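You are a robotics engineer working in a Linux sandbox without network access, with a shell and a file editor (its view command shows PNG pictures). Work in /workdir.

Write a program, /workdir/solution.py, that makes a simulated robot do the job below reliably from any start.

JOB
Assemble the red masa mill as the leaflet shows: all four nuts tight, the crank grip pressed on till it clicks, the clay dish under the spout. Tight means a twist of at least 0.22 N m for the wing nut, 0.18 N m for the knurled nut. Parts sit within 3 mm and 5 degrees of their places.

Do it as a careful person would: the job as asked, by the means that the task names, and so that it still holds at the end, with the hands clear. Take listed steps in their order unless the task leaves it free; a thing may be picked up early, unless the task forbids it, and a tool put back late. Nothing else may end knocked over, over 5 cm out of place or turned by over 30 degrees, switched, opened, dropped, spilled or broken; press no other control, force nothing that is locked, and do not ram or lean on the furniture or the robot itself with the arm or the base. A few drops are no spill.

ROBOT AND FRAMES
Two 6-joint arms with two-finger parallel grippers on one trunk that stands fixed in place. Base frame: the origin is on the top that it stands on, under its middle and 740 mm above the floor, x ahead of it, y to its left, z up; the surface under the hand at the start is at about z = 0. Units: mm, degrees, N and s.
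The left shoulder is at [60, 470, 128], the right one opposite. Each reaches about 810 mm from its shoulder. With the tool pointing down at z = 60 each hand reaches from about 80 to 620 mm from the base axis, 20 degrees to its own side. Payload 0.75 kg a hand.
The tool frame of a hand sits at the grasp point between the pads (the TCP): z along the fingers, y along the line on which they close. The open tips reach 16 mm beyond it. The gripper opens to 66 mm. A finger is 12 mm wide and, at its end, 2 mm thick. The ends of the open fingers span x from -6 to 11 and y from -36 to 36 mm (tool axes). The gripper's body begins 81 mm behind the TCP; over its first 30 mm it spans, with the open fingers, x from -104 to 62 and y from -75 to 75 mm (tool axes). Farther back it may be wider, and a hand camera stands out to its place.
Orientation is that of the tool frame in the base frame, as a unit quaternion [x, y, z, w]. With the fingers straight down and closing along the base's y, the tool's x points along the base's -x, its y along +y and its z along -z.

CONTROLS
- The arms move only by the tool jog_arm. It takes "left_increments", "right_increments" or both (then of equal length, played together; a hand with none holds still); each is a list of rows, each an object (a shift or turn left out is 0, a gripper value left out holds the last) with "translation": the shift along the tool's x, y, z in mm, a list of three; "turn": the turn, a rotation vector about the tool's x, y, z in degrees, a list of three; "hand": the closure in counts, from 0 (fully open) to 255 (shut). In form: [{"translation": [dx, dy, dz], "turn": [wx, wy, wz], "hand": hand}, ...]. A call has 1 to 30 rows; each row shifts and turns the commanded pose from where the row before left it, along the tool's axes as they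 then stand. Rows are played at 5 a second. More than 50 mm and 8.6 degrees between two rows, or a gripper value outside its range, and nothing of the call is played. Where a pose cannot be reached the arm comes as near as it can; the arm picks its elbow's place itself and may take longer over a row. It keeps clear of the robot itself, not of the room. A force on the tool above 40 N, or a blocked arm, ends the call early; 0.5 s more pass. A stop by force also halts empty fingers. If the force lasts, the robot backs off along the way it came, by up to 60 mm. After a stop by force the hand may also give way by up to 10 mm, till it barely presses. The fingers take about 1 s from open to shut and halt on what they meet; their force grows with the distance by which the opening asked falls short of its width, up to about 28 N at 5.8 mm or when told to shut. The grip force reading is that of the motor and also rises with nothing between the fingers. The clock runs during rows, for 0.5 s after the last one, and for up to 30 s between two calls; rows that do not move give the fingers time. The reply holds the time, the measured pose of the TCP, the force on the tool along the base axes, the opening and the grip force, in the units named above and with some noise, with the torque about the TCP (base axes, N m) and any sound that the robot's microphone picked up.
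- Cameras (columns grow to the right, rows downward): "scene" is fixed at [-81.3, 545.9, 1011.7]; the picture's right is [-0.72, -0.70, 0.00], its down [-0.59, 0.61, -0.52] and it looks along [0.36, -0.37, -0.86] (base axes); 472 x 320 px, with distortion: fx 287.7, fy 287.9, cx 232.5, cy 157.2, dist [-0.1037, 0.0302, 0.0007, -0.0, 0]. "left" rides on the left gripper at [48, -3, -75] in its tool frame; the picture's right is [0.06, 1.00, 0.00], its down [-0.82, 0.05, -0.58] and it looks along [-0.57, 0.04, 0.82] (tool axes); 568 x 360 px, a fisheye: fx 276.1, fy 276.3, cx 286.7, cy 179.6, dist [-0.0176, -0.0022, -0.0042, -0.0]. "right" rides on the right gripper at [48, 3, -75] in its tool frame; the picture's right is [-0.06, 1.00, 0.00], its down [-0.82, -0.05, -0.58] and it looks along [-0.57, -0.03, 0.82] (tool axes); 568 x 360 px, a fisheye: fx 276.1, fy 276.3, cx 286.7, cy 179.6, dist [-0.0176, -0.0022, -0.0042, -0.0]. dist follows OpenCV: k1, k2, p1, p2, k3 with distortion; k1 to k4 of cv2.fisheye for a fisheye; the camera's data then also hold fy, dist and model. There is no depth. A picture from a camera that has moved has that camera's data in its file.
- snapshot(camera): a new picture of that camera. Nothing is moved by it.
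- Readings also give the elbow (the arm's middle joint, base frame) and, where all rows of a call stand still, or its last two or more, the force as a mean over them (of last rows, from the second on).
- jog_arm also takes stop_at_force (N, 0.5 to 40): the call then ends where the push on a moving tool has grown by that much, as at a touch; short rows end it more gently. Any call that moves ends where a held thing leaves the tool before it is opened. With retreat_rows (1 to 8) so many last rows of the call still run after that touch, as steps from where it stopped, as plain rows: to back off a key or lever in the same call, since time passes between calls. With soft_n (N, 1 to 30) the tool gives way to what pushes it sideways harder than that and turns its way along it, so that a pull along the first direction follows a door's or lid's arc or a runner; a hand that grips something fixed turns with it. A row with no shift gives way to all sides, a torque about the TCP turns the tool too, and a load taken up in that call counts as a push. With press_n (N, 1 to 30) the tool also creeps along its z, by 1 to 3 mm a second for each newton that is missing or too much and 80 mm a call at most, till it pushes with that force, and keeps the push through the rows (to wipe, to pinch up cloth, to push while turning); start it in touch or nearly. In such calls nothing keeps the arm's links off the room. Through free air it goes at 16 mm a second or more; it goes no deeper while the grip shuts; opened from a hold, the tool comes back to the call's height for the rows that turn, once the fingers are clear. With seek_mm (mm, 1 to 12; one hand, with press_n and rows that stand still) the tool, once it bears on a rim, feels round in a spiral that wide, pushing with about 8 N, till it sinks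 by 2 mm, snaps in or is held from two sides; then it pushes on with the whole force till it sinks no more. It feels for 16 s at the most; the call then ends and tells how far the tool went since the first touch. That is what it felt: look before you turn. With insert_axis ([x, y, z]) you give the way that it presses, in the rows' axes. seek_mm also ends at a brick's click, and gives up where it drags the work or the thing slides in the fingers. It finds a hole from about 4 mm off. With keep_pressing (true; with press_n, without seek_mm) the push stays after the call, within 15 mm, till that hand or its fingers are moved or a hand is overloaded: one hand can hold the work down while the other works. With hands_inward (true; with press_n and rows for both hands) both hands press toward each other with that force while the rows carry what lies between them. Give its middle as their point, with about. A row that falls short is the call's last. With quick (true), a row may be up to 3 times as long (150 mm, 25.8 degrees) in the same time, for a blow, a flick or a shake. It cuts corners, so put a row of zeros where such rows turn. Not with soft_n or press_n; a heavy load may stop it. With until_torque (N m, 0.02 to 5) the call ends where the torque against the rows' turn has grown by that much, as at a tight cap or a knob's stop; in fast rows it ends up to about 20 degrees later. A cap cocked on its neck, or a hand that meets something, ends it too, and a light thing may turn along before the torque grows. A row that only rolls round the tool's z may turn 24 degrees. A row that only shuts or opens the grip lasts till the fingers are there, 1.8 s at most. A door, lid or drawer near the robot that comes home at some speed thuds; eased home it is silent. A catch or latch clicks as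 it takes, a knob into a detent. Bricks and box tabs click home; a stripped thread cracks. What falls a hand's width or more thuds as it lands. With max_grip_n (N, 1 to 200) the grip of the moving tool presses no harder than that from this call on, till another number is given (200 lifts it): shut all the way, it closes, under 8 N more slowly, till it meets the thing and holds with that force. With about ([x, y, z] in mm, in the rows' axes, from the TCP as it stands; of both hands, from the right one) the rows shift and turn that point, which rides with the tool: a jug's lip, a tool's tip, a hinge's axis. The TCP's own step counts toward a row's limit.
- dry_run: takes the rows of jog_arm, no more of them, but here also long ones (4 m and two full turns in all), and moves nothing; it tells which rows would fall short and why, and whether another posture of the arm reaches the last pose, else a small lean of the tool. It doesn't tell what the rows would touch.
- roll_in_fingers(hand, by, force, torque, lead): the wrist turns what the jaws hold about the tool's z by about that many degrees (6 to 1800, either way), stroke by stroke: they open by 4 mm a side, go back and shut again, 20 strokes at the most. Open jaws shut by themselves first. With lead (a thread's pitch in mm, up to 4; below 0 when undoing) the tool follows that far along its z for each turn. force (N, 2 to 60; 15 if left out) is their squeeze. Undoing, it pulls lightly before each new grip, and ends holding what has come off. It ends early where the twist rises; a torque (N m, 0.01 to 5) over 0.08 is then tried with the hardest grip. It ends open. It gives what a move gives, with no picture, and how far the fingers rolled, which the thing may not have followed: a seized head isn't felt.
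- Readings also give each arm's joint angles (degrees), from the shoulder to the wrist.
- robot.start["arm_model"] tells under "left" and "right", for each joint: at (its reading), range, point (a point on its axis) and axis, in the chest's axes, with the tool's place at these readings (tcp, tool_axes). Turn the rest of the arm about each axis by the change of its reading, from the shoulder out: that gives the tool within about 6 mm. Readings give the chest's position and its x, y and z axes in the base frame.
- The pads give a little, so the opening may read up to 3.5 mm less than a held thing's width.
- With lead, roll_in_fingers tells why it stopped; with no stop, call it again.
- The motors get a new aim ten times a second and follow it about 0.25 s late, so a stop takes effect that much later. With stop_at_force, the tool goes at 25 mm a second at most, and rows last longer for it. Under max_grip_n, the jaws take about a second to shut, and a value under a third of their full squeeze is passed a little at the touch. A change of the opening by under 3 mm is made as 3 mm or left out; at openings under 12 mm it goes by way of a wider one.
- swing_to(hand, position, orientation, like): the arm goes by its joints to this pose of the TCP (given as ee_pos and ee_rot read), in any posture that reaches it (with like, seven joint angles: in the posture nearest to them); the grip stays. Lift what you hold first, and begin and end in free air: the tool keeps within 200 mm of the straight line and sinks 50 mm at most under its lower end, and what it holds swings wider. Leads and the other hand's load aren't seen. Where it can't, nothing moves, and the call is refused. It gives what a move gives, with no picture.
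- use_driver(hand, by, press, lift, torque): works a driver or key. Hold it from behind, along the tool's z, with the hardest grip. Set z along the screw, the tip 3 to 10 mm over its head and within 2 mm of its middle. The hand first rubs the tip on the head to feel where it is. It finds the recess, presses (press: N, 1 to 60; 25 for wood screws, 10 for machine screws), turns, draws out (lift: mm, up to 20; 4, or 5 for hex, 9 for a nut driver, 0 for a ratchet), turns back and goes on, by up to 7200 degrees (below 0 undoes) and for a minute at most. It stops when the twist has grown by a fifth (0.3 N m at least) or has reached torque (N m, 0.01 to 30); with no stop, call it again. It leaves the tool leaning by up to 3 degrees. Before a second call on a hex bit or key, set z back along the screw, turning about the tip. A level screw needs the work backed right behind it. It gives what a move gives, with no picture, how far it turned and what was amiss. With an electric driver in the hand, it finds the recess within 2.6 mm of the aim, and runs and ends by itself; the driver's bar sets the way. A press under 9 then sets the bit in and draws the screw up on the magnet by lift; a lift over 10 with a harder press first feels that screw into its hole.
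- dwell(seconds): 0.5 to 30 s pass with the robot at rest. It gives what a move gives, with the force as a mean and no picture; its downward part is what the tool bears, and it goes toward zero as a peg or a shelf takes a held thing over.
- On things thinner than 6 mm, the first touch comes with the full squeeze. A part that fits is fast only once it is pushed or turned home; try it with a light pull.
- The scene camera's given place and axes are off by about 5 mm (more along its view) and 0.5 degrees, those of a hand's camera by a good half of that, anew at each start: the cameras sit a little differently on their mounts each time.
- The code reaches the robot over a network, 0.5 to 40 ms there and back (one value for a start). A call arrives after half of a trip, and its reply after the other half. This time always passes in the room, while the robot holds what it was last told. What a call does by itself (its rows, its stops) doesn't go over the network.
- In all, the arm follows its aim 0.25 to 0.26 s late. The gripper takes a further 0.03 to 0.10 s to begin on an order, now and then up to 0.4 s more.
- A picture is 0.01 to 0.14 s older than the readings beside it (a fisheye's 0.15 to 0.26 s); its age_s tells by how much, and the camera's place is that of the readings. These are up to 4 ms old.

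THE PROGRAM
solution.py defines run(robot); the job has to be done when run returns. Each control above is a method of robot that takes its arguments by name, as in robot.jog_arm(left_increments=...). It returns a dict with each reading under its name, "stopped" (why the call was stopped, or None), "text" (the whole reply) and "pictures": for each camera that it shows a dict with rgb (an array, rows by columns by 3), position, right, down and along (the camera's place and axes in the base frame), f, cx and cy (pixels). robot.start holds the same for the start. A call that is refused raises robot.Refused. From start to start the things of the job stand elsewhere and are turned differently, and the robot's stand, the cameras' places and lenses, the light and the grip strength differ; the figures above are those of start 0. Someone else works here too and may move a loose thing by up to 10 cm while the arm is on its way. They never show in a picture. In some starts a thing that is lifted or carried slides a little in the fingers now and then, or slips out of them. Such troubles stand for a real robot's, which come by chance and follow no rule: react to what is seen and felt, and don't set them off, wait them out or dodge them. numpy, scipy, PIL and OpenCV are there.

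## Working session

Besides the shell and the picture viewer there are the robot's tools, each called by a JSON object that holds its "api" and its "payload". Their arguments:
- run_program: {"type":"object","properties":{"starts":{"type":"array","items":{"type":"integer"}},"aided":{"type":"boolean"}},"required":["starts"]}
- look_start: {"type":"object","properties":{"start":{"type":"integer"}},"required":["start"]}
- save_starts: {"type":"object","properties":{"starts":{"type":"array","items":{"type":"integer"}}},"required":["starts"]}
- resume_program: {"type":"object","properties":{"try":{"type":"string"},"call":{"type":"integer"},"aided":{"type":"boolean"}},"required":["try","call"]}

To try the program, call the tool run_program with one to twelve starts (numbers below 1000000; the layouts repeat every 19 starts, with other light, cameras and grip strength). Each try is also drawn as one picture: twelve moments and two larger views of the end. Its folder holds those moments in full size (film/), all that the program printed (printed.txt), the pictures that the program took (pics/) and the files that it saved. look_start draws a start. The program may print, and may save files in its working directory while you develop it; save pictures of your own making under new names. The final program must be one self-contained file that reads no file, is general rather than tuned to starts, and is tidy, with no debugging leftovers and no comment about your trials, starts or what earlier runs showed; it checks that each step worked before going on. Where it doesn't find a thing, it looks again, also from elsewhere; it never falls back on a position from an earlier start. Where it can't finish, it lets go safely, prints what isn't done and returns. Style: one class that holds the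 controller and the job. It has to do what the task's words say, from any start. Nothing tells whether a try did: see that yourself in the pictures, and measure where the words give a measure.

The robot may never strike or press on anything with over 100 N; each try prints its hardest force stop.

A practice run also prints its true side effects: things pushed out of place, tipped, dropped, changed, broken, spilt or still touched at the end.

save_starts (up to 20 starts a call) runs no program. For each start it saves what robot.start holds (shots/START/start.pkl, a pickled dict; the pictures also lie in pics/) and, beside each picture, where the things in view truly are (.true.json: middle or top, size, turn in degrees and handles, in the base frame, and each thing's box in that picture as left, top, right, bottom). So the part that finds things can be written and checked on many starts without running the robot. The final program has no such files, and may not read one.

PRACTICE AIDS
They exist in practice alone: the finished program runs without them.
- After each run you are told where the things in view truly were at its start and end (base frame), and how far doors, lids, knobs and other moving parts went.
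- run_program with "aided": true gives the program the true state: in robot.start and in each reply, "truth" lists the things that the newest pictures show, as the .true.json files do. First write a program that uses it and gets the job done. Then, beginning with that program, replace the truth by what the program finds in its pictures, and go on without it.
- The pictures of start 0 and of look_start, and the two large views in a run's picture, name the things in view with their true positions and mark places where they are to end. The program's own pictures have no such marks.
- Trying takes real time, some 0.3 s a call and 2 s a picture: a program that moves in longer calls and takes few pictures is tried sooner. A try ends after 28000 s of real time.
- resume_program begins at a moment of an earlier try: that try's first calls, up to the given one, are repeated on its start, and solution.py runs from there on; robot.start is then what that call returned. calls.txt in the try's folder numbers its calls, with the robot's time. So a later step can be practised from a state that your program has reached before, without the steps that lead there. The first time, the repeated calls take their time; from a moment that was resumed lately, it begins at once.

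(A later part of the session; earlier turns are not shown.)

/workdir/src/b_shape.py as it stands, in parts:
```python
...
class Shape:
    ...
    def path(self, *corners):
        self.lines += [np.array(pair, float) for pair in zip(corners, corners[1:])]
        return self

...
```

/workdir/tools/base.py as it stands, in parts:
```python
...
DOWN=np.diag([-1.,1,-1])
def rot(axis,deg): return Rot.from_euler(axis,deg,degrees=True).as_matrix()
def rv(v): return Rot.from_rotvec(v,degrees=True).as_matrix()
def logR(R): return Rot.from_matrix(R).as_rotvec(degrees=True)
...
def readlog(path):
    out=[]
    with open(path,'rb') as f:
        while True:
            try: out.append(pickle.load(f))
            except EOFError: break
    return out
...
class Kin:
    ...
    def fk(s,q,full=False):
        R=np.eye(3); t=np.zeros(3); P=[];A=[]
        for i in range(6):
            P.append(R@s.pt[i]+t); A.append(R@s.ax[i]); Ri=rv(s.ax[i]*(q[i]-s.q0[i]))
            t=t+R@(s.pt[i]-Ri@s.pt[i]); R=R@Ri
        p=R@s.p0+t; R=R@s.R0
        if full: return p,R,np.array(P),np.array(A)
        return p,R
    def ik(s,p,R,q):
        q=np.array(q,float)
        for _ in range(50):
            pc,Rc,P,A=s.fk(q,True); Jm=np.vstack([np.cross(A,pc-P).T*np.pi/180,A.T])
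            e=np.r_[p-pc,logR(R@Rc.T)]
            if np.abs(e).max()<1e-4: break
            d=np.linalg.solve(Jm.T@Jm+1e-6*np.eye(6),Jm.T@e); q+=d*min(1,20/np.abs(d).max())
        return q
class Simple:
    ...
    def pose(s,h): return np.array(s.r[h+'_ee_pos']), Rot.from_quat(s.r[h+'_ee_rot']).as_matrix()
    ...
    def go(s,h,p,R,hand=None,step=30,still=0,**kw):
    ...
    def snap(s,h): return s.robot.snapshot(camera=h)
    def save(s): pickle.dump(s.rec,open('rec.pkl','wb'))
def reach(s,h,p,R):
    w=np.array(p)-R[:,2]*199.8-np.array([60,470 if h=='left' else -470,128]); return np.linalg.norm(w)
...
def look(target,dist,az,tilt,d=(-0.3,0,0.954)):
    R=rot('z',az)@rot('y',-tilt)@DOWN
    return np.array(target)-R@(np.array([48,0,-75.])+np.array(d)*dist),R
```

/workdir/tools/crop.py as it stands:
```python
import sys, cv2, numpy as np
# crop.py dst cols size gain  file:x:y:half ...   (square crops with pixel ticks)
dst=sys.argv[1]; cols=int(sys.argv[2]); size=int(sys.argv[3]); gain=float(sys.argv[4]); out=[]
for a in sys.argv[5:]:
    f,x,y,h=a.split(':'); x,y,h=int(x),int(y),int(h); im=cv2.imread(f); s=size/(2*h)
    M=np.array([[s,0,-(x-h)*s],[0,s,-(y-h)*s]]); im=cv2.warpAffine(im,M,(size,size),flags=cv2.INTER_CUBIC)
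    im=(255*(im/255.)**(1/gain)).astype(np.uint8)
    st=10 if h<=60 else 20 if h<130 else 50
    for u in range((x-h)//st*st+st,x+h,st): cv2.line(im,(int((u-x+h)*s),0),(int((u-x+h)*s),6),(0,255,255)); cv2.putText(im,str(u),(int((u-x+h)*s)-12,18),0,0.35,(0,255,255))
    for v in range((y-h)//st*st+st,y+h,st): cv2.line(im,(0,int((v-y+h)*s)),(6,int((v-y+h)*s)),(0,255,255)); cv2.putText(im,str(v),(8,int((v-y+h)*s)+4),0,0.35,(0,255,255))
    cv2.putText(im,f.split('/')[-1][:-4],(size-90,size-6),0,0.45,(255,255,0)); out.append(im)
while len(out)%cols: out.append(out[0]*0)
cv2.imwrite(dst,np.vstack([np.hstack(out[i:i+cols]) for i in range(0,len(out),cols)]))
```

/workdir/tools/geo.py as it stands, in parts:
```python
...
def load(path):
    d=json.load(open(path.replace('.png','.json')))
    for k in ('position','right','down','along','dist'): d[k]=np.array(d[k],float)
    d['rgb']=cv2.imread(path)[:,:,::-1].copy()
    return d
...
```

View /workdir/v/a.png

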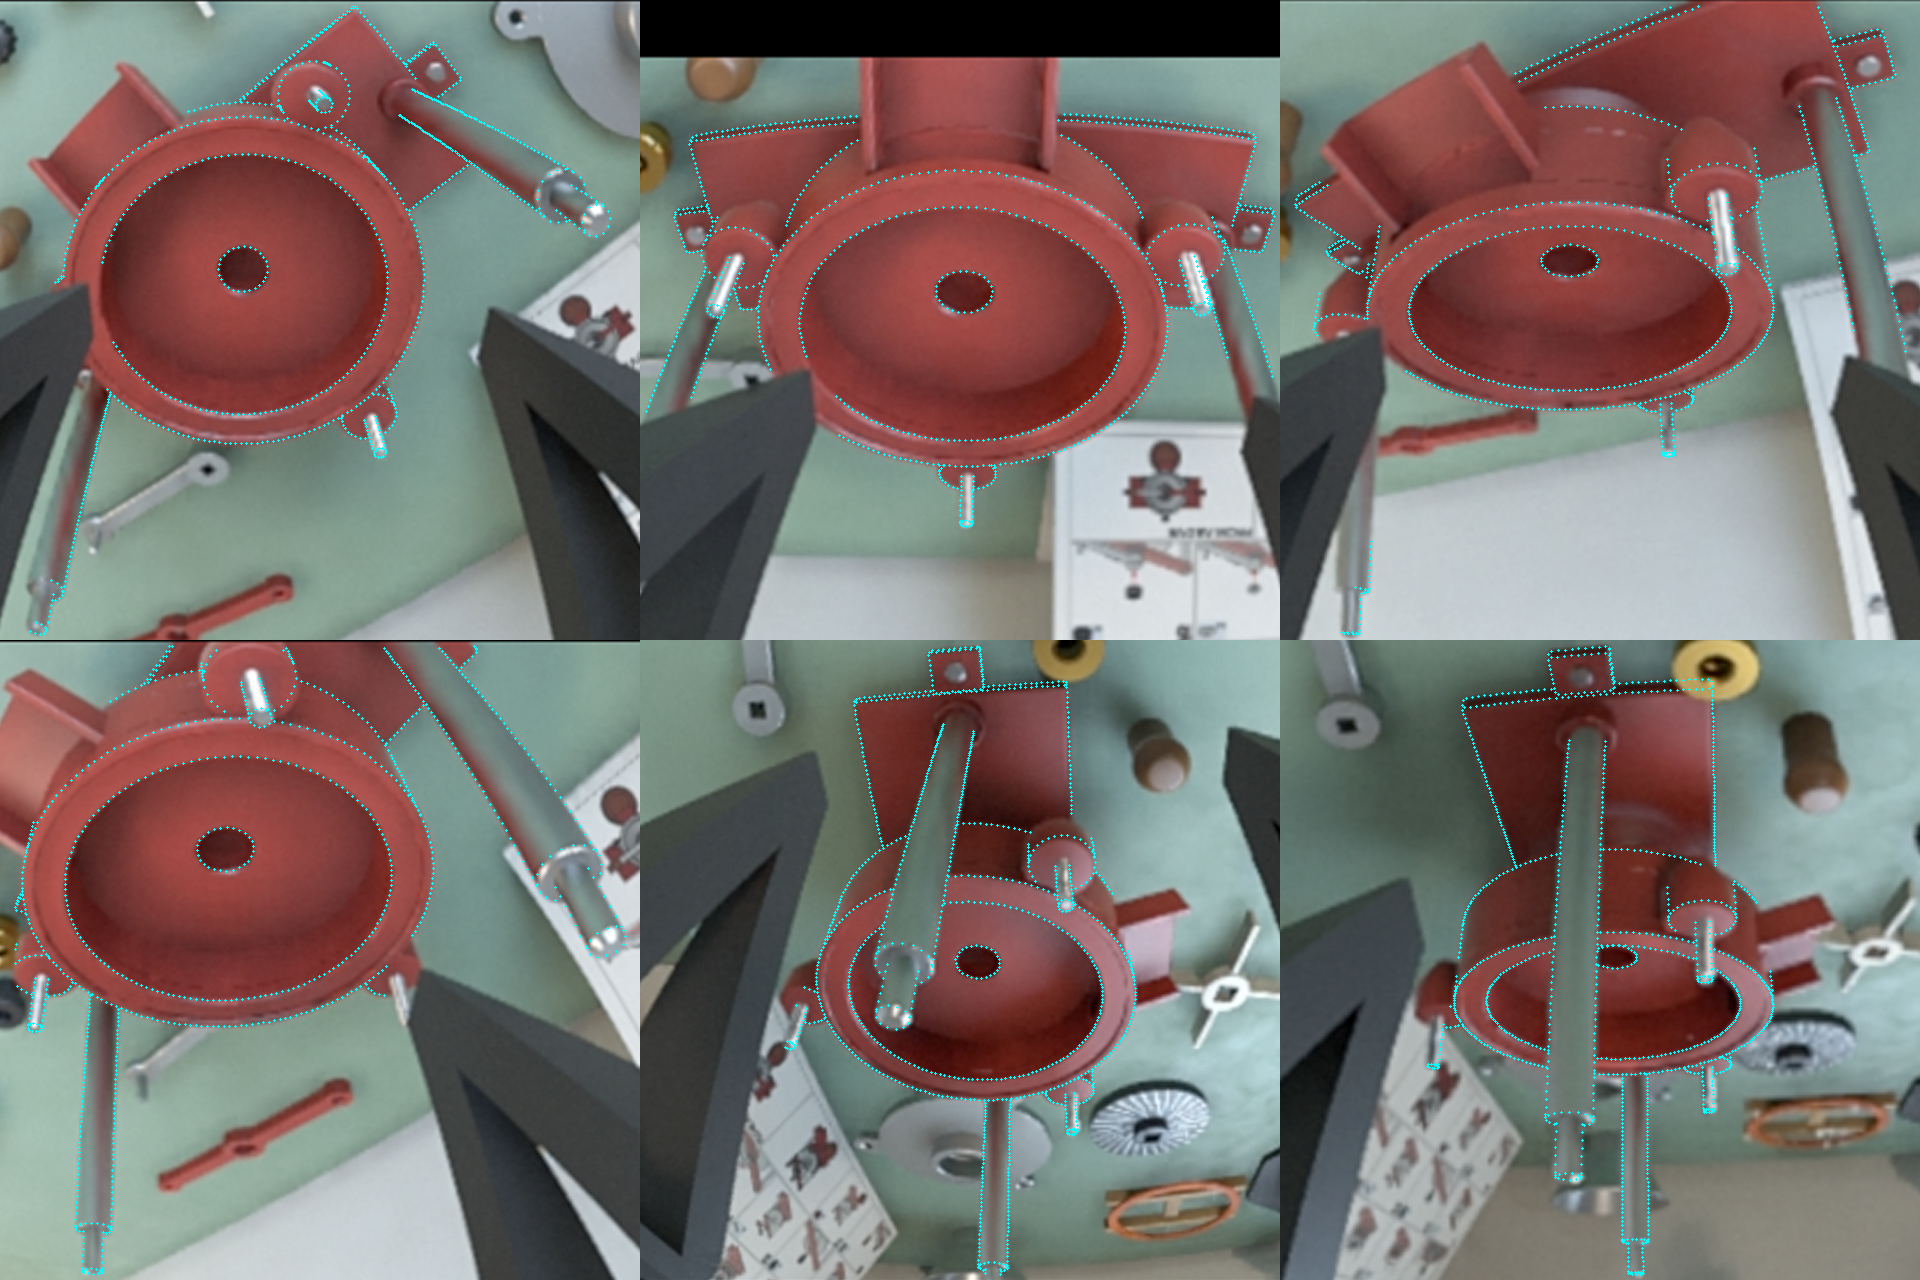

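```bash
cd /workdir; P=runs/005_start4/pics; python3 tools/crop.py v/a.png 4 470 1.4 $P/008_right.png:292:88:45 $P/010_right.png:289:88:48 $P/017_right.png:292:103:42 $P/019_right.png:286:82:48 $P/022_right.png:280:132:45 $P/024_right.png:300:100:75 $P/030_right.png:262:60:50 $P/030_right.png:330:135:35 $P/053_right.png:282:55:55 $P/062_right.png:285:150:100 $P/064_right.png:275:125:85 $P/056_right.png:285:40:45 $P/102_left.png:232:62:45 $P/104_left.png:320:165:55 $P/088_left.png:287:70:60 $P/037_right.png:282:118:50
```

```text
(no output)
```

View /workdir/v/a.png

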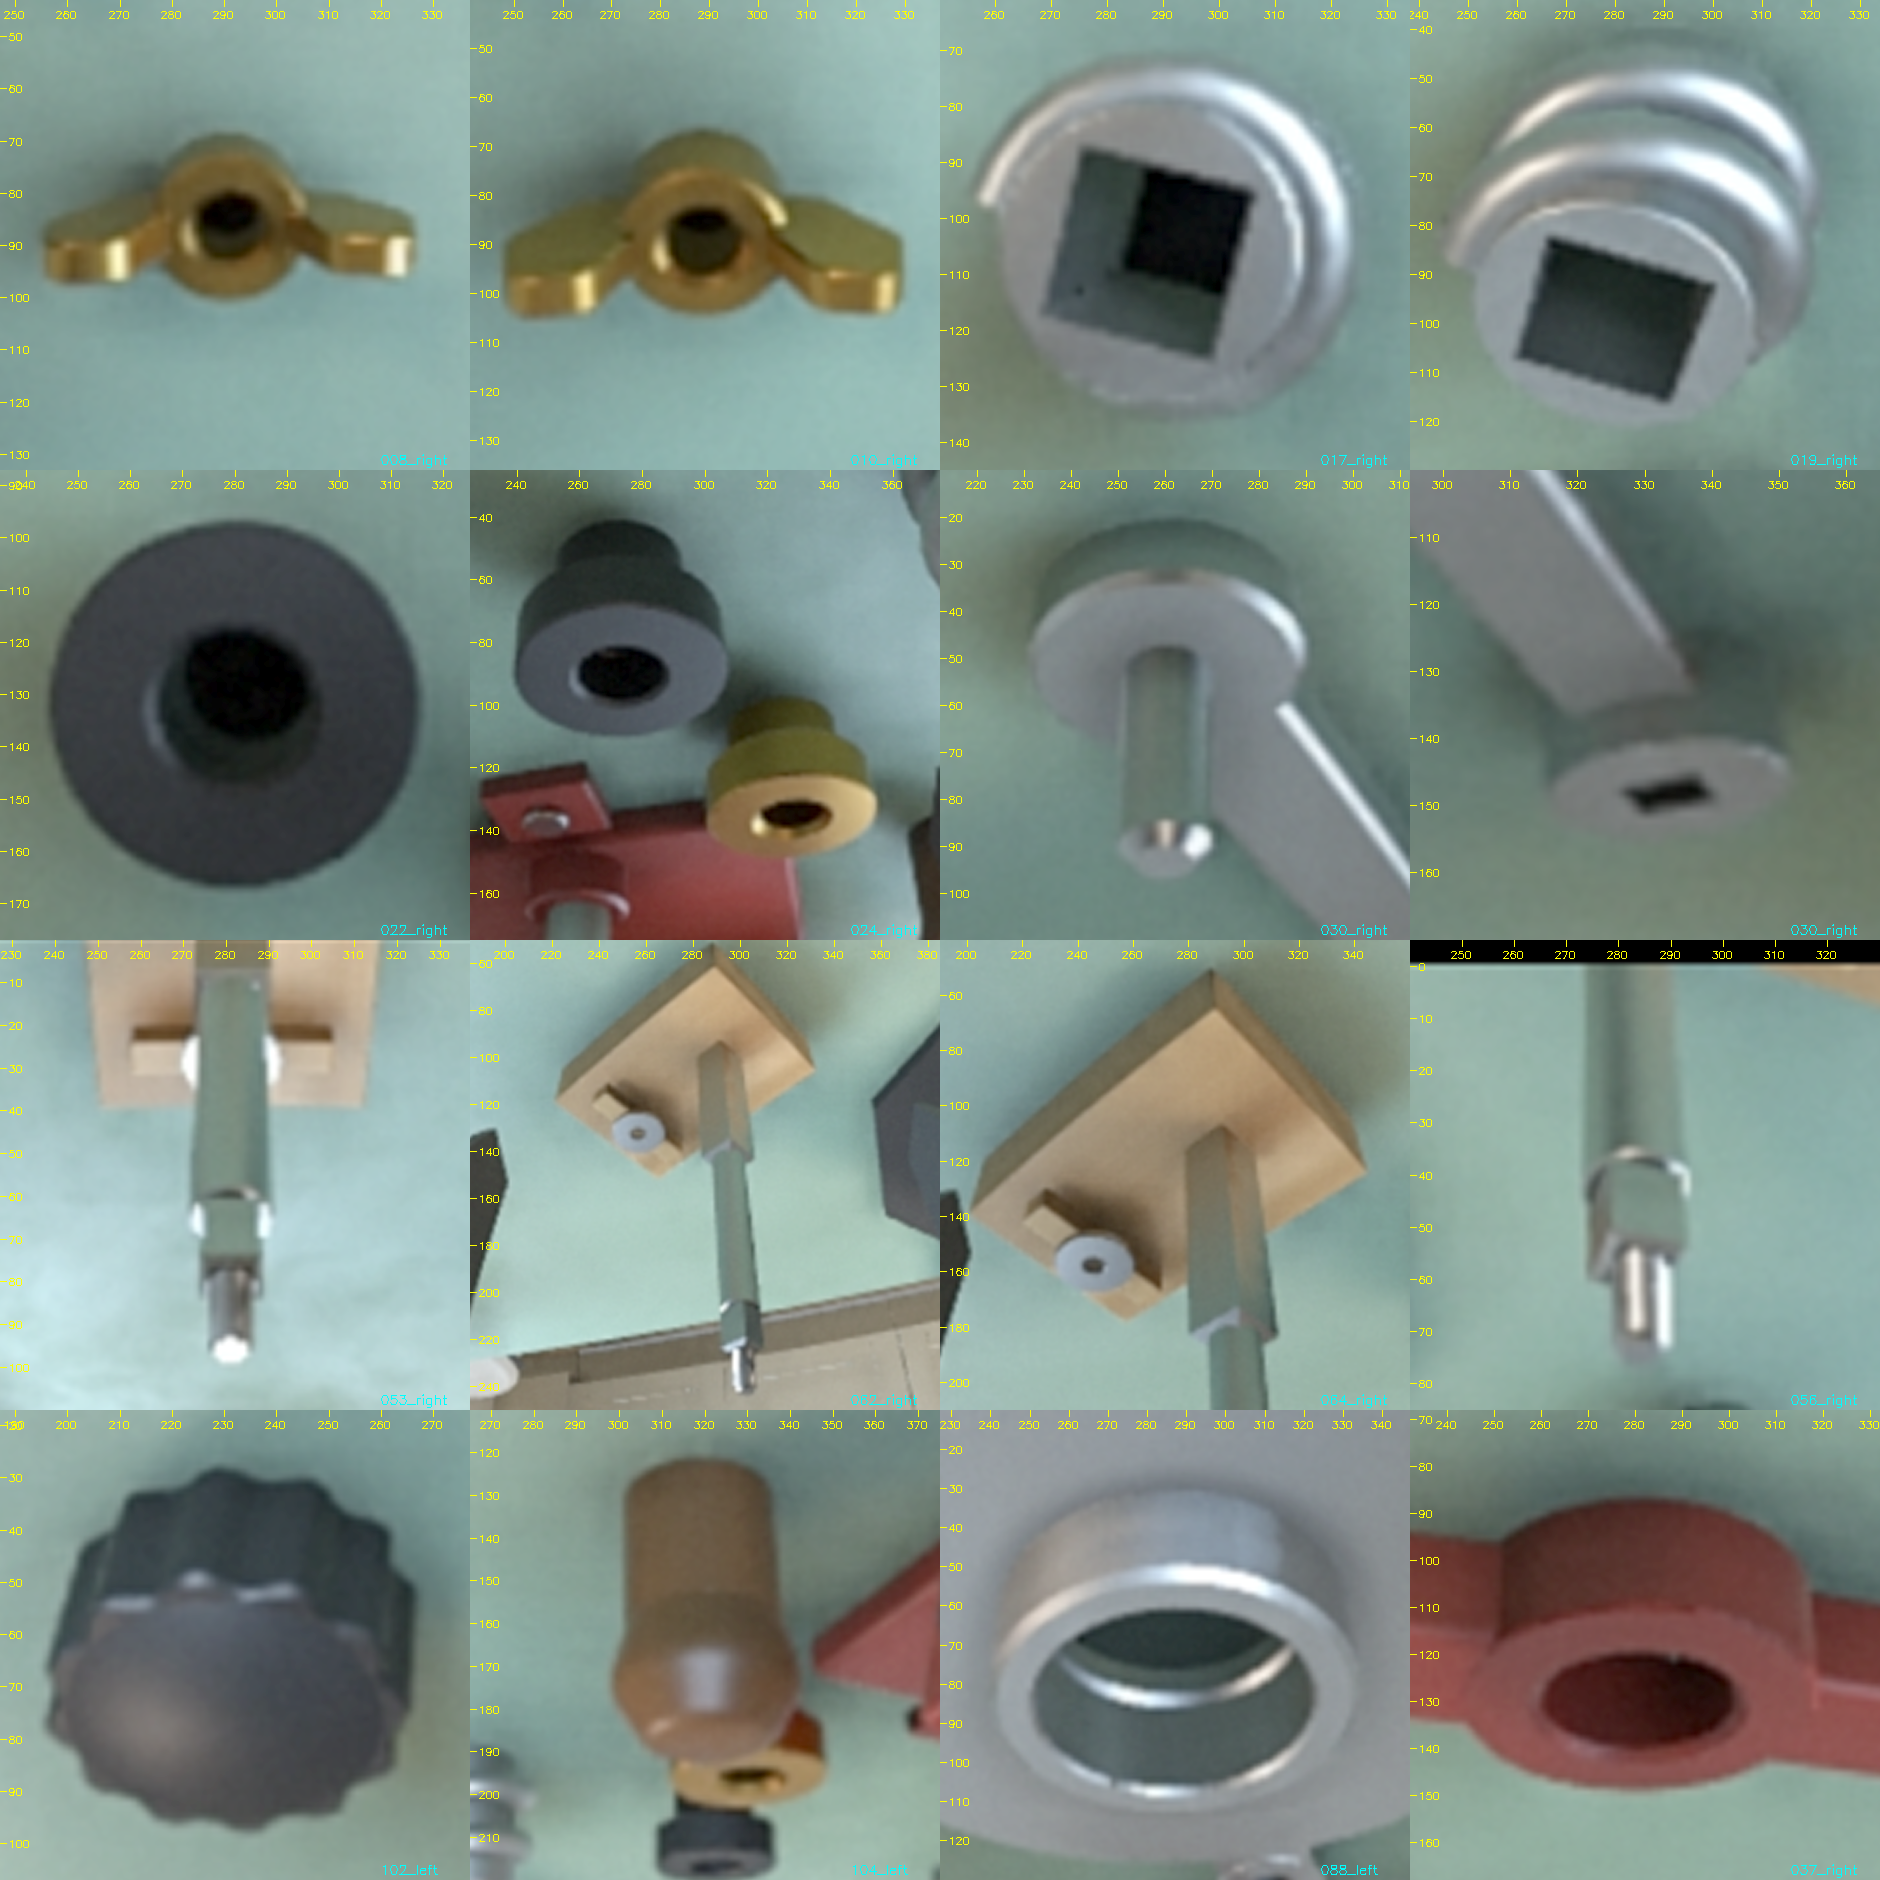

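```bash
cd /workdir
cat > solution.py <<'E'
import sys; sys.path.insert(0,'/workdir/tools')
from base import *
def run(robot):
    s=Simple(robot); rng=np.random.default_rng(1)
    M=np.array([385,100,60.])
    def ok(h,p,R,q):
        if reach(s,h,p,R)>590: return None
        q2=s.kin[h].ik(p,R,q); pf,Rf=s.kin[h].fk(q2)
        if np.linalg.norm(pf-p)>0.1 or (q2<s.kin[h].lim[:,0]+5).any() or (q2>s.kin[h].lim[:,1]-8).any() or abs(q2[4])<25: return None
        return q2
    def path_ok(h,p,R):
        p0,R0=s.cmd[h]; q=s.q(h); w=logR(R0.T@R)
        for t in np.linspace(0,1,12)[1:]:
            q=ok(h,p0+t*(p-p0),R0@rv(w*t),q)
            if q is None: return False
        return True
    s.go('right',[270,-300,300],DOWN)
    for h in ('left','right'):
        n=0
        while n<(26 if h=='left' else 18):
            az=rng.uniform(-130,50) if h=='left' else rng.uniform(-20,120)
            p,R=look(M+rng.normal(0,25,3),rng.uniform(230,380),az,rng.uniform(-12,35) if h=='left' else rng.uniform(-5,45),(-0.35,0,0.937))
            R=R@rot('x',rng.uniform(-10,10))
            if p[2]<235 or p[2]>380 or p[0]<170 or p[0]>470 or not path_ok(h,p,R): continue
            s.go(h,p,R,still=3); s.snap(h); n+=1
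            if n%6==0: s.robot.dwell(seconds=3); s.snap(h)
        if h=='left':
            s.go(h,[300,200,240],rot('z',-30)@rot('y',-15)@DOWN)
            R=rot('z',-45)@rot('y',-10)@DOWN; p=np.array([360,130,235.]); s.go(h,p,R,still=3); s.snap(h)
            for ax in (2,0,1):
                for d in [-3]*5+[3]*10+[-3]*5:
                    p=p.copy(); p[ax]+=d; s.go(h,p,R)
                s.snap(h)
            for i in range(6): s.r=s.robot.dwell(seconds=2); s.rec.append((h,p,R,s.pose(h),s.q(h),s.r[h+'_force'],s.r[h+'_wrist_torque'],'dwell'))
            for w in (0,60,120,180,220,255,0):
                s.go(h,p,R,hand=w,still=6); s.snap(h); print(w,s.r['left_width'])
            s.go(h,[280,330,300],DOWN)
    s.save()
E
```

```text
(no output)
```

{"api": "run_program", "payload": {"starts": [4,15,8], "aided": true}}

```text
start 4: the program ran to its end; ended at 223 s after 190 calls; force stops 0; side effects: none; picture: runs/006_start4/film.png
truly, at the start (base frame, mm): bronze bush middle [342.0, -54.0, 11.0], turned -79.0 degrees; mill spindle middle [166.0, -300.0, 98.0], turned -64.0 degrees; masa wiper middle [247.0, 170.0, 9.0], turned -13.0 degrees; grinding plate middle [284.0, 328.0, 12.0], turned -93.0 degrees; corn hopper middle [456.0, 579.0, 35.0], turned -81.0 degrees; feed worm middle [304.0, -121.0, 17.0], turned -96.0 degrees; ring gasket middle [243.0, 505.0, 16.0], turned -89.0 degrees; upper plate middle [452.0, 352.0, 15.0], turned -90.0 degrees; bearing bridge middle [616.0, -201.0, 7.0], turned -98.0 degrees; nylon bush middle [363.0, -104.0, 12.0], turned -92.0 degrees; mill crank middle [490.0, -90.0, 15.0], turned -96.0 degrees; crank washer middle [144.0, -256.0, 39.0], turned -64.0 degrees; clay dish middle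 [340.0, -288.0, 19.0], turned -94.0 degrees; wing nut middle [187.0, -24.0, 10.0], turned -51.0 degrees; wing nut middle [130.0, -29.0, 10.0], turned -34.0 degrees; wing nut middle [226.0, -111.0, 10.0], turned -18.0 degrees
truly, at the end (base frame, mm): bronze bush middle [342.0, -54.0, 11.0], turned -79.0 degrees; mill spindle middle [166.0, -300.0, 98.0], turned -64.0 degrees; masa wiper middle [247.0, 170.0, 9.0], turned -13.0 degrees; grinding plate middle [284.0, 328.0, 12.0], turned -93.0 degrees; corn hopper middle [456.0, 579.0, 35.0], turned -81.0 degrees; feed worm middle [304.0, -121.0, 17.0], turned -96.0 degrees; ring gasket middle [243.0, 505.0, 16.0], turned -89.0 degrees; upper plate middle [452.0, 352.0, 15.0], turned -90.0 degrees; bearing bridge middle [616.0, -201.0, 7.0], turned -98.0 degrees; nylon bush middle [363.0, -104.0, 12.0], turned -92.0 degrees; mill crank middle [490.0, -90.0, 15.0], turned -96.0 degrees; crank washer middle [144.0, -256.0, 39.0], turned -64.0 degrees; clay dish middle [340.0, -288.0, 19.0], turned -94.0 degrees; wing nut middle [187.0, -24.0, 10.0], turned -51.0 degrees; wing nut middle [130.0, -29.0, 10.0], turned -34.0 degrees; wing nut middle [226.0, -111.0, 10.0], turned -18.0 degrees
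0 66.1
60 50.0
120 35.0
180 18.9
220 10.1
255 0.0
0 65.8

start 15: the program ran to its end; ended at 221 s after 190 calls; force stops 0; side effects: none; picture: runs/006_start15/film.png
truly, at the start (base frame, mm): bronze bush middle [302.0, -47.0, 11.0], turned -94.0 degrees; mill spindle middle [146.0, -285.0, 98.0], turned -108.0 degrees; masa wiper middle [262.0, 131.0, 9.0], turned -42.0 degrees; grinding plate middle [260.0, 313.0, 12.0], turned -84.0 degrees; corn hopper middle [442.0, 556.0, 35.0], turned -106.0 degrees; feed worm middle [302.0, -121.0, 17.0], turned -79.0 degrees; ring gasket middle [247.0, 478.0, 16.0], turned -104.0 degrees; upper plate middle [448.0, 337.0, 15.0], turned -92.0 degrees; bearing bridge middle [498.0, -251.0, 7.0], turned -96.0 degrees; nylon bush middle [221.0, -92.0, 12.0], turned -119.0 degrees; mill crank middle [425.0, -172.0, 15.0], turned -96.0 degrees; crank washer middle [161.0, -237.0, 39.0], turned -108.0 degrees; clay dish middle [392.0, -329.0, 19.0], turned -86.0 degrees; wing nut middle [196.0, 11.0, 10.0], turned -36.0 degrees; wing nut middle [161.0, -57.0, 10.0], turned 17.0 degrees; wing nut middle [233.0, -45.0, 10.0], turned -11.0 degrees
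truly, at the end (base frame, mm): bronze bush middle [302.0, -47.0, 11.0], turned -94.0 degrees; mill spindle middle [146.0, -285.0, 98.0], turned -108.0 degrees; masa wiper middle [262.0, 131.0, 9.0], turned -42.0 degrees; grinding plate middle [260.0, 313.0, 12.0], turned -84.0 degrees; corn hopper middle [442.0, 556.0, 35.0], turned -106.0 degrees; feed worm middle [302.0, -121.0, 17.0], turned -79.0 degrees; ring gasket middle [247.0, 478.0, 16.0], turned -104.0 degrees; upper plate middle [448.0, 337.0, 15.0], turned -92.0 degrees; bearing bridge middle [498.0, -251.0, 7.0], turned -96.0 degrees; nylon bush middle [221.0, -92.0, 12.0], turned -119.0 degrees; mill crank middle [425.0, -172.0, 15.0], turned -96.0 degrees; crank washer middle [161.0, -237.0, 39.0], turned -108.0 degrees; clay dish middle [392.0, -329.0, 19.0], turned -86.0 degrees; wing nut middle [196.0, 11.0, 10.0], turned -36.0 degrees; wing nut middle [161.0, -57.0, 10.0], turned 17.0 degrees; wing nut middle [233.0, -45.0, 10.0], turned -11.0 degrees
0 66.0
60 50.0
120 35.0
180 19.0
220 10.0
255 0.0
0 66.0

start 8: the program ran to its end; ended at 221 s after 190 calls; force stops 0; side effects: none; picture: runs/006_start8/film.png
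truly, at the start (base frame, mm): bronze bush middle [287.0, -91.0, 11.0], turned -62.0 degrees; mill spindle middle [192.0, -267.0, 98.0], turned -114.0 degrees; masa wiper middle [204.0, 141.0, 9.0], turned -49.0 degrees; grinding plate middle [252.0, 319.0, 12.0], turned -96.0 degrees; corn hopper middle [441.0, 541.0, 35.0], turned -99.0 degrees; feed worm middle [358.0, -188.0, 17.0], turned -69.0 degrees; ring gasket middle [257.0, 504.0, 16.0], turned -107.0 degrees; upper plate middle [452.0, 352.0, 15.0], turned -90.0 degrees; bearing bridge middle [559.0, -109.0, 7.0], turned -80.0 degrees; nylon bush middle [303.0, -188.0, 12.0], turned -82.0 degrees; mill crank middle [463.0, -103.0, 15.0], turned -115.0 degrees; crank washer middle [212.0, -221.0, 39.0], turned -114.0 degrees; clay dish middle [355.0, -296.0, 19.0], turned -92.0 degrees; wing nut middle [243.0, 14.0, 10.0], turned -7.0 degrees; wing nut middle [319.0, -1.0, 10.0], turned 17.0 degrees; wing nut middle [171.0, -98.0, 10.0], turned 49.0 degrees
truly, at the end (base frame, mm): bronze bush middle [287.0, -91.0, 11.0], turned -62.0 degrees; mill spindle middle [192.0, -267.0, 98.0], turned -114.0 degrees; masa wiper middle [204.0, 141.0, 9.0], turned -49.0 degrees; grinding plate middle [252.0, 319.0, 12.0], turned -96.0 degrees; corn hopper middle [441.0, 541.0, 35.0], turned -99.0 degrees; feed worm middle [358.0, -188.0, 17.0], turned -69.0 degrees; ring gasket middle [257.0, 504.0, 16.0], turned -107.0 degrees; upper plate middle [452.0, 352.0, 15.0], turned -90.0 degrees; bearing bridge middle [559.0, -109.0, 7.0], turned -80.0 degrees; nylon bush middle [303.0, -188.0, 12.0], turned -82.0 degrees; mill crank middle [463.0, -103.0, 15.0], turned -115.0 degrees; crank washer middle [212.0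, -221.0, 39.0], turned -114.0 degrees; clay dish middle [355.0, -296.0, 19.0], turned -92.0 degrees; wing nut middle [243.0, 14.0, 10.0], turned -7.0 degrees; wing nut middle [319.0, -1.0, 10.0], turned 17.0 degrees; wing nut middle [171.0, -98.0, 10.0], turned 49.0 degrees
0 66.0
60 50.0
120 35.0
180 19.0
220 9.9
255 0.0
0 66.0
```

```bash
cd /workdir; ls -l --time-style=full-iso runs/006_start*/log.pkl runs/006_start*/solution.py | cut -c30-; python3 - <<'E'
import sys; sys.path.insert(0,'tools')
from base import *
import matplotlib
E
python3 - <<'E'
import sys; sys.path.insert(0,'/workdir/tools')
from base import *
np.set_printoptions(precision=2,suppress=True,linewidth=200)
L=readlog('/workdir/runs/006_start4/log.pkl'); rec=pickle.load(open('/workdir/runs/006_start4/rec.pkl','rb'))
K={h:Kin(L[0][2],h) for h in ('left','right')}
last={h:K[h].q0 for h in K}
for i,(h,p,R,(pm,Rm),q,F,T,st) in enumerate(rec):
    qm=K[h].ik(pm,Rm,q); qc=K[h].ik(p,R,q)
    if 27<=i<=94 and (i<50 or i>86 or i%2==0) or i<12: print(i,h[0],'q-qc',(qm-qc),'dq',qm-last[h],'perr',pm-p,F)
    last[h]=qm
E
```

```text
0667 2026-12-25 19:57:11.570920431 +0000 runs/006_start15/log.pkl
1913 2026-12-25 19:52:49.026007016 +0000 runs/006_start15/solution.py
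9556 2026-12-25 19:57:14.086920318 +0000 runs/006_start4/log.pkl
1913 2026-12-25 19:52:47.140407075 +0000 runs/006_start4/solution.py
0835 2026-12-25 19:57:08.194920583 +0000 runs/006_start8/log.pkl
1913 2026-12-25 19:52:44.043687382 +0000 runs/006_start8/solution.py
0 r q-qc [ 0.12  0.8  -0.41  0.34  0.37  0.31] dq [-20.92 -30.98  39.15   0.32  -7.95 -20.66] perr [ 0.5  2.6 -1.7] [2.6, 3.0, 2.3]
1 l q-qc [-0.04 -0.5  -0.08  0.07  0.22  0.07] dq [ -7.39   1.7    3.56   6.55  -8.28 -62.55] perr [-1.3   1.3   4.05] [-1.8, 1.5, -0.4]
2 l q-qc [-0.3  -0.62  0.75  0.54 -0.39 -0.08] dq [-25.26  -0.26   7.19  11.81   1.35 -69.45] perr [-1.7   0.75  1.09] [-4.0, 0.9, -2.2]
3 l q-qc [-0.29 -0.36  0.29  0.3  -0.23  0.12] dq [  5.37  19.48 -25.14  10.34   4.64 -11.33] perr [0.44 1.4  2.04] [-5.4, 2.1, -2.5]
4 l q-qc [ -8.22 -24.    36.56   2.75 -33.47 -29.91] dq [ 53.7  -19.17  30.53 -59.14 -23.93 159.5 ] perr [60.19 43.7   1.82] [-0.7, 4.5, -1.4]
5 l q-qc [-17.45  -2.53   4.94  13.13 -18.46 -48.7 ] dq [-16.09  -3.97   1.48  17.38  -8.26 -37.36] perr [ 91.31   9.12 -13.38] [1.1, -2.9, 1.0]
6 l q-qc [  1.87  20.36 -29.6   -1.66   2.8  -15.06] dq [-14.5   31.35 -60.17  17.02  38.77 -40.03] perr [ 52.12 -66.12 -24.17] [-3.4, 3.9, -3.2]
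7 l q-qc [ -1.84   2.33   7.72   0.07 -15.46 -18.54] dq [ 15.78 -23.1   36.67  -5.72 -21.7   57.01] perr [ 35.79 -37.2  -49.39] [1.8, -3.4, 0.7]
8 l q-qc [  3.26  25.31 -36.96   0.88   5.81 -12.1 ] dq [ -25.61   22.62  -29.59   11.82   12.46 -150.02] perr [ 69.95 -84.56 -19.31] [-3.4, 1.7, -1.8]
9 l q-qc [ -2.43   9.23  -3.25  -1.92 -13.1  -18.3 ] dq [ 21.64 -22.32  47.93 -16.09 -25.2  129.3 ] perr [ 57.67 -47.5  -46.36] [3.2, -3.7, 1.5]
10 l q-qc [  4.81  27.68 -39.78   0.12   7.17  -9.86] dq [ -29.33   20.92  -45.7    23.87   35.41 -115.14] perr [ 85.97 -80.5  -23.42] [-5.6, 2.2, -4.0]
11 l q-qc [  0.91  21.23 -32.83  -2.96   5.47 -19.15] dq [ 21.89   8.67 -14.02 -14.41   2.47  95.25] perr [ 50.52 -56.33 -26.21] [-2.0, 2.4, -1.2]
27 l q-qc [  2.38  17.18  -9.89  -0.52 -12.62  -1.75] dq [  0.35 -33.69  63.22  -4.44 -44.38   9.81] perr [ 50.9 -94.4 -50.1] [2.1, -3.1, 1.2]
28 l q-qc [  3.72  17.88 -21.13  -0.6   -3.48  -1.65] dq [ -1.13  21.37 -36.29   4.81  17.5  -18.05] perr [ 40.7 -98.3 -28. ] [-4.3, 4.6, -2.5]
29 l q-qc [  3.72  18.01 -21.81  -0.7   -2.86  -1.61] dq [-0.    0.09 -0.05 -0.11  0.02  0.05] perr [ 41.1 -98.2 -25.6] [-1.8, 1.5, -0.4]
30 l q-qc [  3.7   18.09 -22.1   -0.71  -2.92  -1.57] dq [-0.02  0.04  0.34 -0.01 -0.65  0.04] perr [ 42.1 -99.1 -24.4] [1.0, -0.8, 2.2]
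31 l q-qc [  3.71  18.15 -22.23  -0.72  -2.85  -1.55] dq [ 0.01  0.03  0.49 -0.01 -0.52  0.02] perr [ 42.3 -99.5 -24.2] [1.6, -0.9, 2.5]
32 l q-qc [  3.67  18.2  -22.23  -0.69  -2.9   -1.69] dq [-0.04  0.03  0.6   0.02 -0.63 -0.13] perr [ 42.8 -99.7 -24.6] [0.8, -0.3, 1.4]
33 l q-qc [  3.67  18.22 -22.16  -0.64  -2.88  -1.69] dq [-0.    0.    0.67  0.05 -0.57  0.01] perr [ 42.7 -99.8 -25.2] [0.8, -1.3, 1.7]
34 l q-qc [  3.68  18.28 -21.69  -0.69  -3.27  -1.67] dq [ 0.01  0.08 -0.12 -0.05  0.2   0.01] perr [ 42.6 -99.6 -28.4] [-2.1, 1.6, -0.4]
35 l q-qc [  3.66  18.2  -21.62  -0.69  -3.24  -1.65] dq [-0.02 -0.06 -0.54  0.    0.61  0.01] perr [ 42.4 -99.  -28.1] [-3.7, 4.3, -1.8]
36 l q-qc [  3.64  18.28 -21.96  -0.63  -2.88  -1.69] dq [-0.02  0.12 -0.96  0.06  0.95 -0.05] perr [ 42.2 -98.7 -27.2] [-3.1, 4.4, -3.0]
37 l q-qc [  3.66  18.24 -21.93  -0.69  -2.97  -1.66] dq [ 0.03 -0.   -0.59 -0.06  0.49  0.02] perr [ 42.1 -98.7 -27. ] [-3.9, 4.6, -1.9]
38 l q-qc [  3.62  18.24 -21.57  -0.58  -3.13  -1.61] dq [-0.05  0.04 -0.28  0.11  0.43  0.05] perr [ 41.8 -98.1 -29.1] [-3.1, 4.6, -0.9]
39 l q-qc [  3.64  18.16 -21.77  -0.62  -2.95  -1.7 ] dq [ 0.02 -0.03 -0.85 -0.04  0.78 -0.1 ] perr [ 41.5 -97.8 -27.4] [-3.4, 5.1, -3.0]
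40 l q-qc [  3.65  18.09 -21.73  -0.68  -3.02  -1.7 ] dq [ 0.02 -0.01 -0.61 -0.06  0.53  0.  ] perr [ 41.4 -97.6 -27. ] [-3.5, 5.3, -2.4]
41 l q-qc [  3.66  18.09 -21.74  -0.7   -3.01  -1.59] dq [ 0.01  0.06 -0.68 -0.02  0.61  0.1 ] perr [ 41.2 -97.4 -27. ] [-3.6, 4.9, -2.0]
42 l q-qc [  3.64  17.99 -21.25  -0.64  -3.3   -1.61] dq [-0.02 -0.03 -0.19  0.06  0.31 -0.02] perr [ 40.8 -96.9 -28.9] [-3.8, 6.0, -3.1]
43 l q-qc [  3.68  18.01 -21.66  -0.7   -3.01  -1.59] dq [ 0.03  0.1  -1.1  -0.06  0.9   0.01] perr [ 40.6 -96.8 -27. ] [-3.5, 4.9, -2.5]
44 l q-qc [  3.7   18.13 -22.39  -0.77  -2.5   -1.47] dq [ 0.03  0.04 -0.04 -0.08 -0.1   0.13] perr [ 40.9 -97.2 -24. ] [-0.2, -1.4, 1.6]
45 l q-qc [  3.67  18.31 -22.54  -0.7   -2.43  -1.6 ] dq [-0.04  0.11  0.53  0.08 -0.54 -0.13] perr [ 41.4 -97.7 -24.8] [1.1, -1.2, 1.7]
46 l q-qc [  3.66  18.39 -22.62  -0.7   -2.44  -1.59] dq [-0.    0.02  0.58 -0.   -0.6   0.01] perr [ 41.8 -98.2 -25. ] [0.4, -1.1, 1.8]
47 l q-qc [  3.68  18.34 -22.59  -0.65  -2.56  -1.57] dq [ 0.01 -0.12  0.69  0.04 -0.73  0.03] perr [ 41.9 -98.8 -24.4] [0.4, 0.1, 1.2]
48 l q-qc [  3.64  18.51 -22.37  -0.57  -2.6   -1.7 ] dq [-0.04  0.12  0.86  0.08 -0.63 -0.12] perr [ 42.  -98.8 -27.3] [0.7, -0.7, 2.2]
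49 l q-qc [  3.35  18.84 -21.89  -0.57  -3.01  -1.98] dq [ 0.02 -0.08  1.06 -0.05 -0.57  0.04] perr [ 44.4 -98.  -32.5] [2.5, -2.1, 0.8]
50 l q-qc [  3.42  19.22 -20.79  -0.5   -3.75  -1.94] dq [ 0.39 -0.03  1.67  0.01 -0.9   0.36] perr [ 43.4 -99.  -41.6] [3.3, -4.2, 1.4]
52 l q-qc [  3.21  19.5  -20.06  -0.45  -4.4   -2.12] dq [ 0.22 -0.53  1.02 -0.06 -0.49  0.23] perr [ 44.6 -99.2 -46.9] [4.6, -5.9, 1.8]
54 l q-qc [  3.46  18.91 -19.35  -0.52  -4.52  -1.87] dq [-0.02 -0.02 -0.15  0.05  0.01 -0.02] perr [ 41.5 -98.6 -45.5] [-0.5, 0.7, -2.2]
56 l q-qc [  3.65  17.96 -19.69  -0.63  -4.46  -1.74] dq [-0.22  0.   -0.92 -0.05  0.45 -0.24] perr [ 40.6 -98.3 -35.5] [-2.0, 3.3, -2.2]
58 l q-qc [  3.7   17.79 -21.26  -0.54  -3.41  -1.68] dq [-0.33  0.61 -1.25  0.1   0.63 -0.34] perr [ 40.7 -98.3 -26.4] [-3.4, 5.1, -2.7]
60 l q-qc [  3.76  18.21 -22.24  -0.48  -2.86  -1.63] dq [-0.32  0.8  -1.39  0.16  0.69 -0.44] perr [ 41.2 -98.8 -26.2] [-4.9, 4.6, -3.2]
62 l q-qc [  3.96  18.6  -23.1   -0.47  -2.39  -1.45] dq [-0.21  0.46 -0.8   0.06  0.34 -0.22] perr [ 40.6 -99.9 -26.4] [-4.1, 5.9, -2.7]
64 l q-qc [  3.67  19.36 -24.37  -0.33  -1.78  -1.74] dq [-0.03  0.07 -0.06  0.06  0.09 -0.03] perr [  43.8 -100.1  -26.7] [2.2, -1.4, 1.9]
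66 l q-qc [  3.5   20.22 -23.04  -0.36  -2.41  -1.89] dq [ 0.33  0.01  1.26 -0.1  -0.48  0.39] perr [  44.8 -100.   -41.4] [3.1, -6.0, 2.9]
68 l q-qc [  3.32  20.28 -21.89  -0.26  -3.16  -2.06] dq [ 0.2  -0.81  1.46 -0.1  -0.76  0.16] perr [ 45.3 -99.7 -47. ] [4.9, -6.3, 2.1]
70 l q-qc [  3.34  19.3  -21.82  -0.37  -3.13  -2.09] dq [ 0.33 -0.04 -1.18 -0.14  0.35  0.27] perr [ 42.8 -98.3 -39.4] [-2.0, 2.6, -1.6]
72 l q-qc [  3.37  18.26 -22.4   -0.47  -2.79  -2.03] dq [ 0.38  0.02 -0.49 -0.17  0.12  0.37] perr [ 40.5 -97.2 -27.3] [-3.2, 4.9, -2.7]
74 l q-qc [  3.6   19.26 -24.1   -0.58  -1.94  -1.82] dq [ 0.02  0.19 -0.28 -0.05  0.24  0.01] perr [  40.7 -100.5  -27.6] [1.2, -1.2, 1.6]
76 l q-qc [  3.75  20.09 -22.4   -0.63  -2.86  -1.63] dq [-0.15 -0.12  1.53  0.02 -0.75 -0.23] perr [  41.3 -101.4  -43.8] [3.4, -6.1, 1.8]
78 l q-qc [  3.78  20.01 -21.37  -0.61  -3.55  -1.42] dq [-0.25 -0.9   1.54  0.09 -0.79 -0.08] perr [  42.4 -101.4  -47.2] [4.4, -5.6, 1.6]
80 l q-qc [  3.85  20.04 -21.19  -0.63  -3.6   -1.35] dq [-0.23 -0.54  0.9   0.06 -0.36 -0.22] perr [  43.5 -101.7  -47. ] [4.6, -5.4, 1.5]
82 l q-qc [  3.86  19.49 -19.96  -0.52  -4.46  -1.49] dq [-0.28 -0.52  0.95  0.09 -0.44 -0.43] perr [  44.1 -101.   -47.1] [4.9, -5.5, 2.1]
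84 l q-qc [  3.76  19.06 -19.21  -0.44  -4.67  -1.59] dq [ 0.   -0.03  0.04 -0.   -0.    0.  ] perr [ 43.4 -99.  -47.3] [-1.5, 0.7, -1.7]
86 l q-qc [  3.49  18.1  -19.98  -0.41  -4.23  -1.92] dq [ 0.22  0.03 -1.12 -0.06  0.59  0.21] perr [ 43.4 -97.2 -35.2] [-2.5, 3.1, -1.9]
87 l q-qc [  3.51  17.66 -20.32  -0.35  -4.03  -1.86] dq [ 0.29  0.02 -0.99  0.01  0.39  0.33] perr [ 42.1 -97.1 -29.7] [-2.7, 4.5, -2.3]
88 l q-qc [  3.36  17.43 -20.34  -0.34  -4.03  -2.01] dq [ 0.13  0.24 -0.69 -0.04  0.19  0.12] perr [ 42.2 -96.  -28. ] [-3.6, 4.6, -2.0]
89 l q-qc [  3.42  17.51 -20.49  -0.36  -3.95  -1.95] dq [ 0.05  0.08 -0.15 -0.02  0.07  0.05] perr [ 42.  -96.5 -27.9] [-2.5, 3.0, -1.7]
90 l q-qc [  3.45  17.56 -20.57  -0.37  -3.92  -1.92] dq [ 0.03  0.05 -0.08 -0.01  0.03  0.03] perr [ 41.9 -96.8 -27.9] [-2.4, 2.9, -2.0]
91 l q-qc [  3.46  17.6  -20.62  -0.37  -3.91  -1.91] dq [ 0.01  0.04 -0.05 -0.    0.01  0.01] perr [ 41.9 -97.  -28. ] [-1.7, 2.9, -0.6]
92 l q-qc [  3.48  17.6  -20.6   -0.37  -3.93  -1.89] dq [ 0.02  0.    0.02 -0.   -0.02  0.02] perr [ 41.8 -97.1 -28.1] [-1.1, 2.8, -0.3]
93 l q-qc [  3.49  17.64 -20.63  -0.38  -3.94  -1.88] dq [ 0.01  0.04 -0.02 -0.   -0.01  0.01] perr [ 41.8 -97.3 -28.3] [-0.3, 2.0, -0.8]
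94 l q-qc [  3.51  17.82 -20.92  -0.43  -3.68  -1.86] dq [ 0.02  0.18 -0.29 -0.05  0.26  0.02] perr [ 41.9 -97.4 -28.5] [-1.5, 1.0, 0.3]Traceback (most recent call last):
  File "<stdin>", line 3, in <module>
ModuleNotFoundError: No module named 'matplotlib'
```

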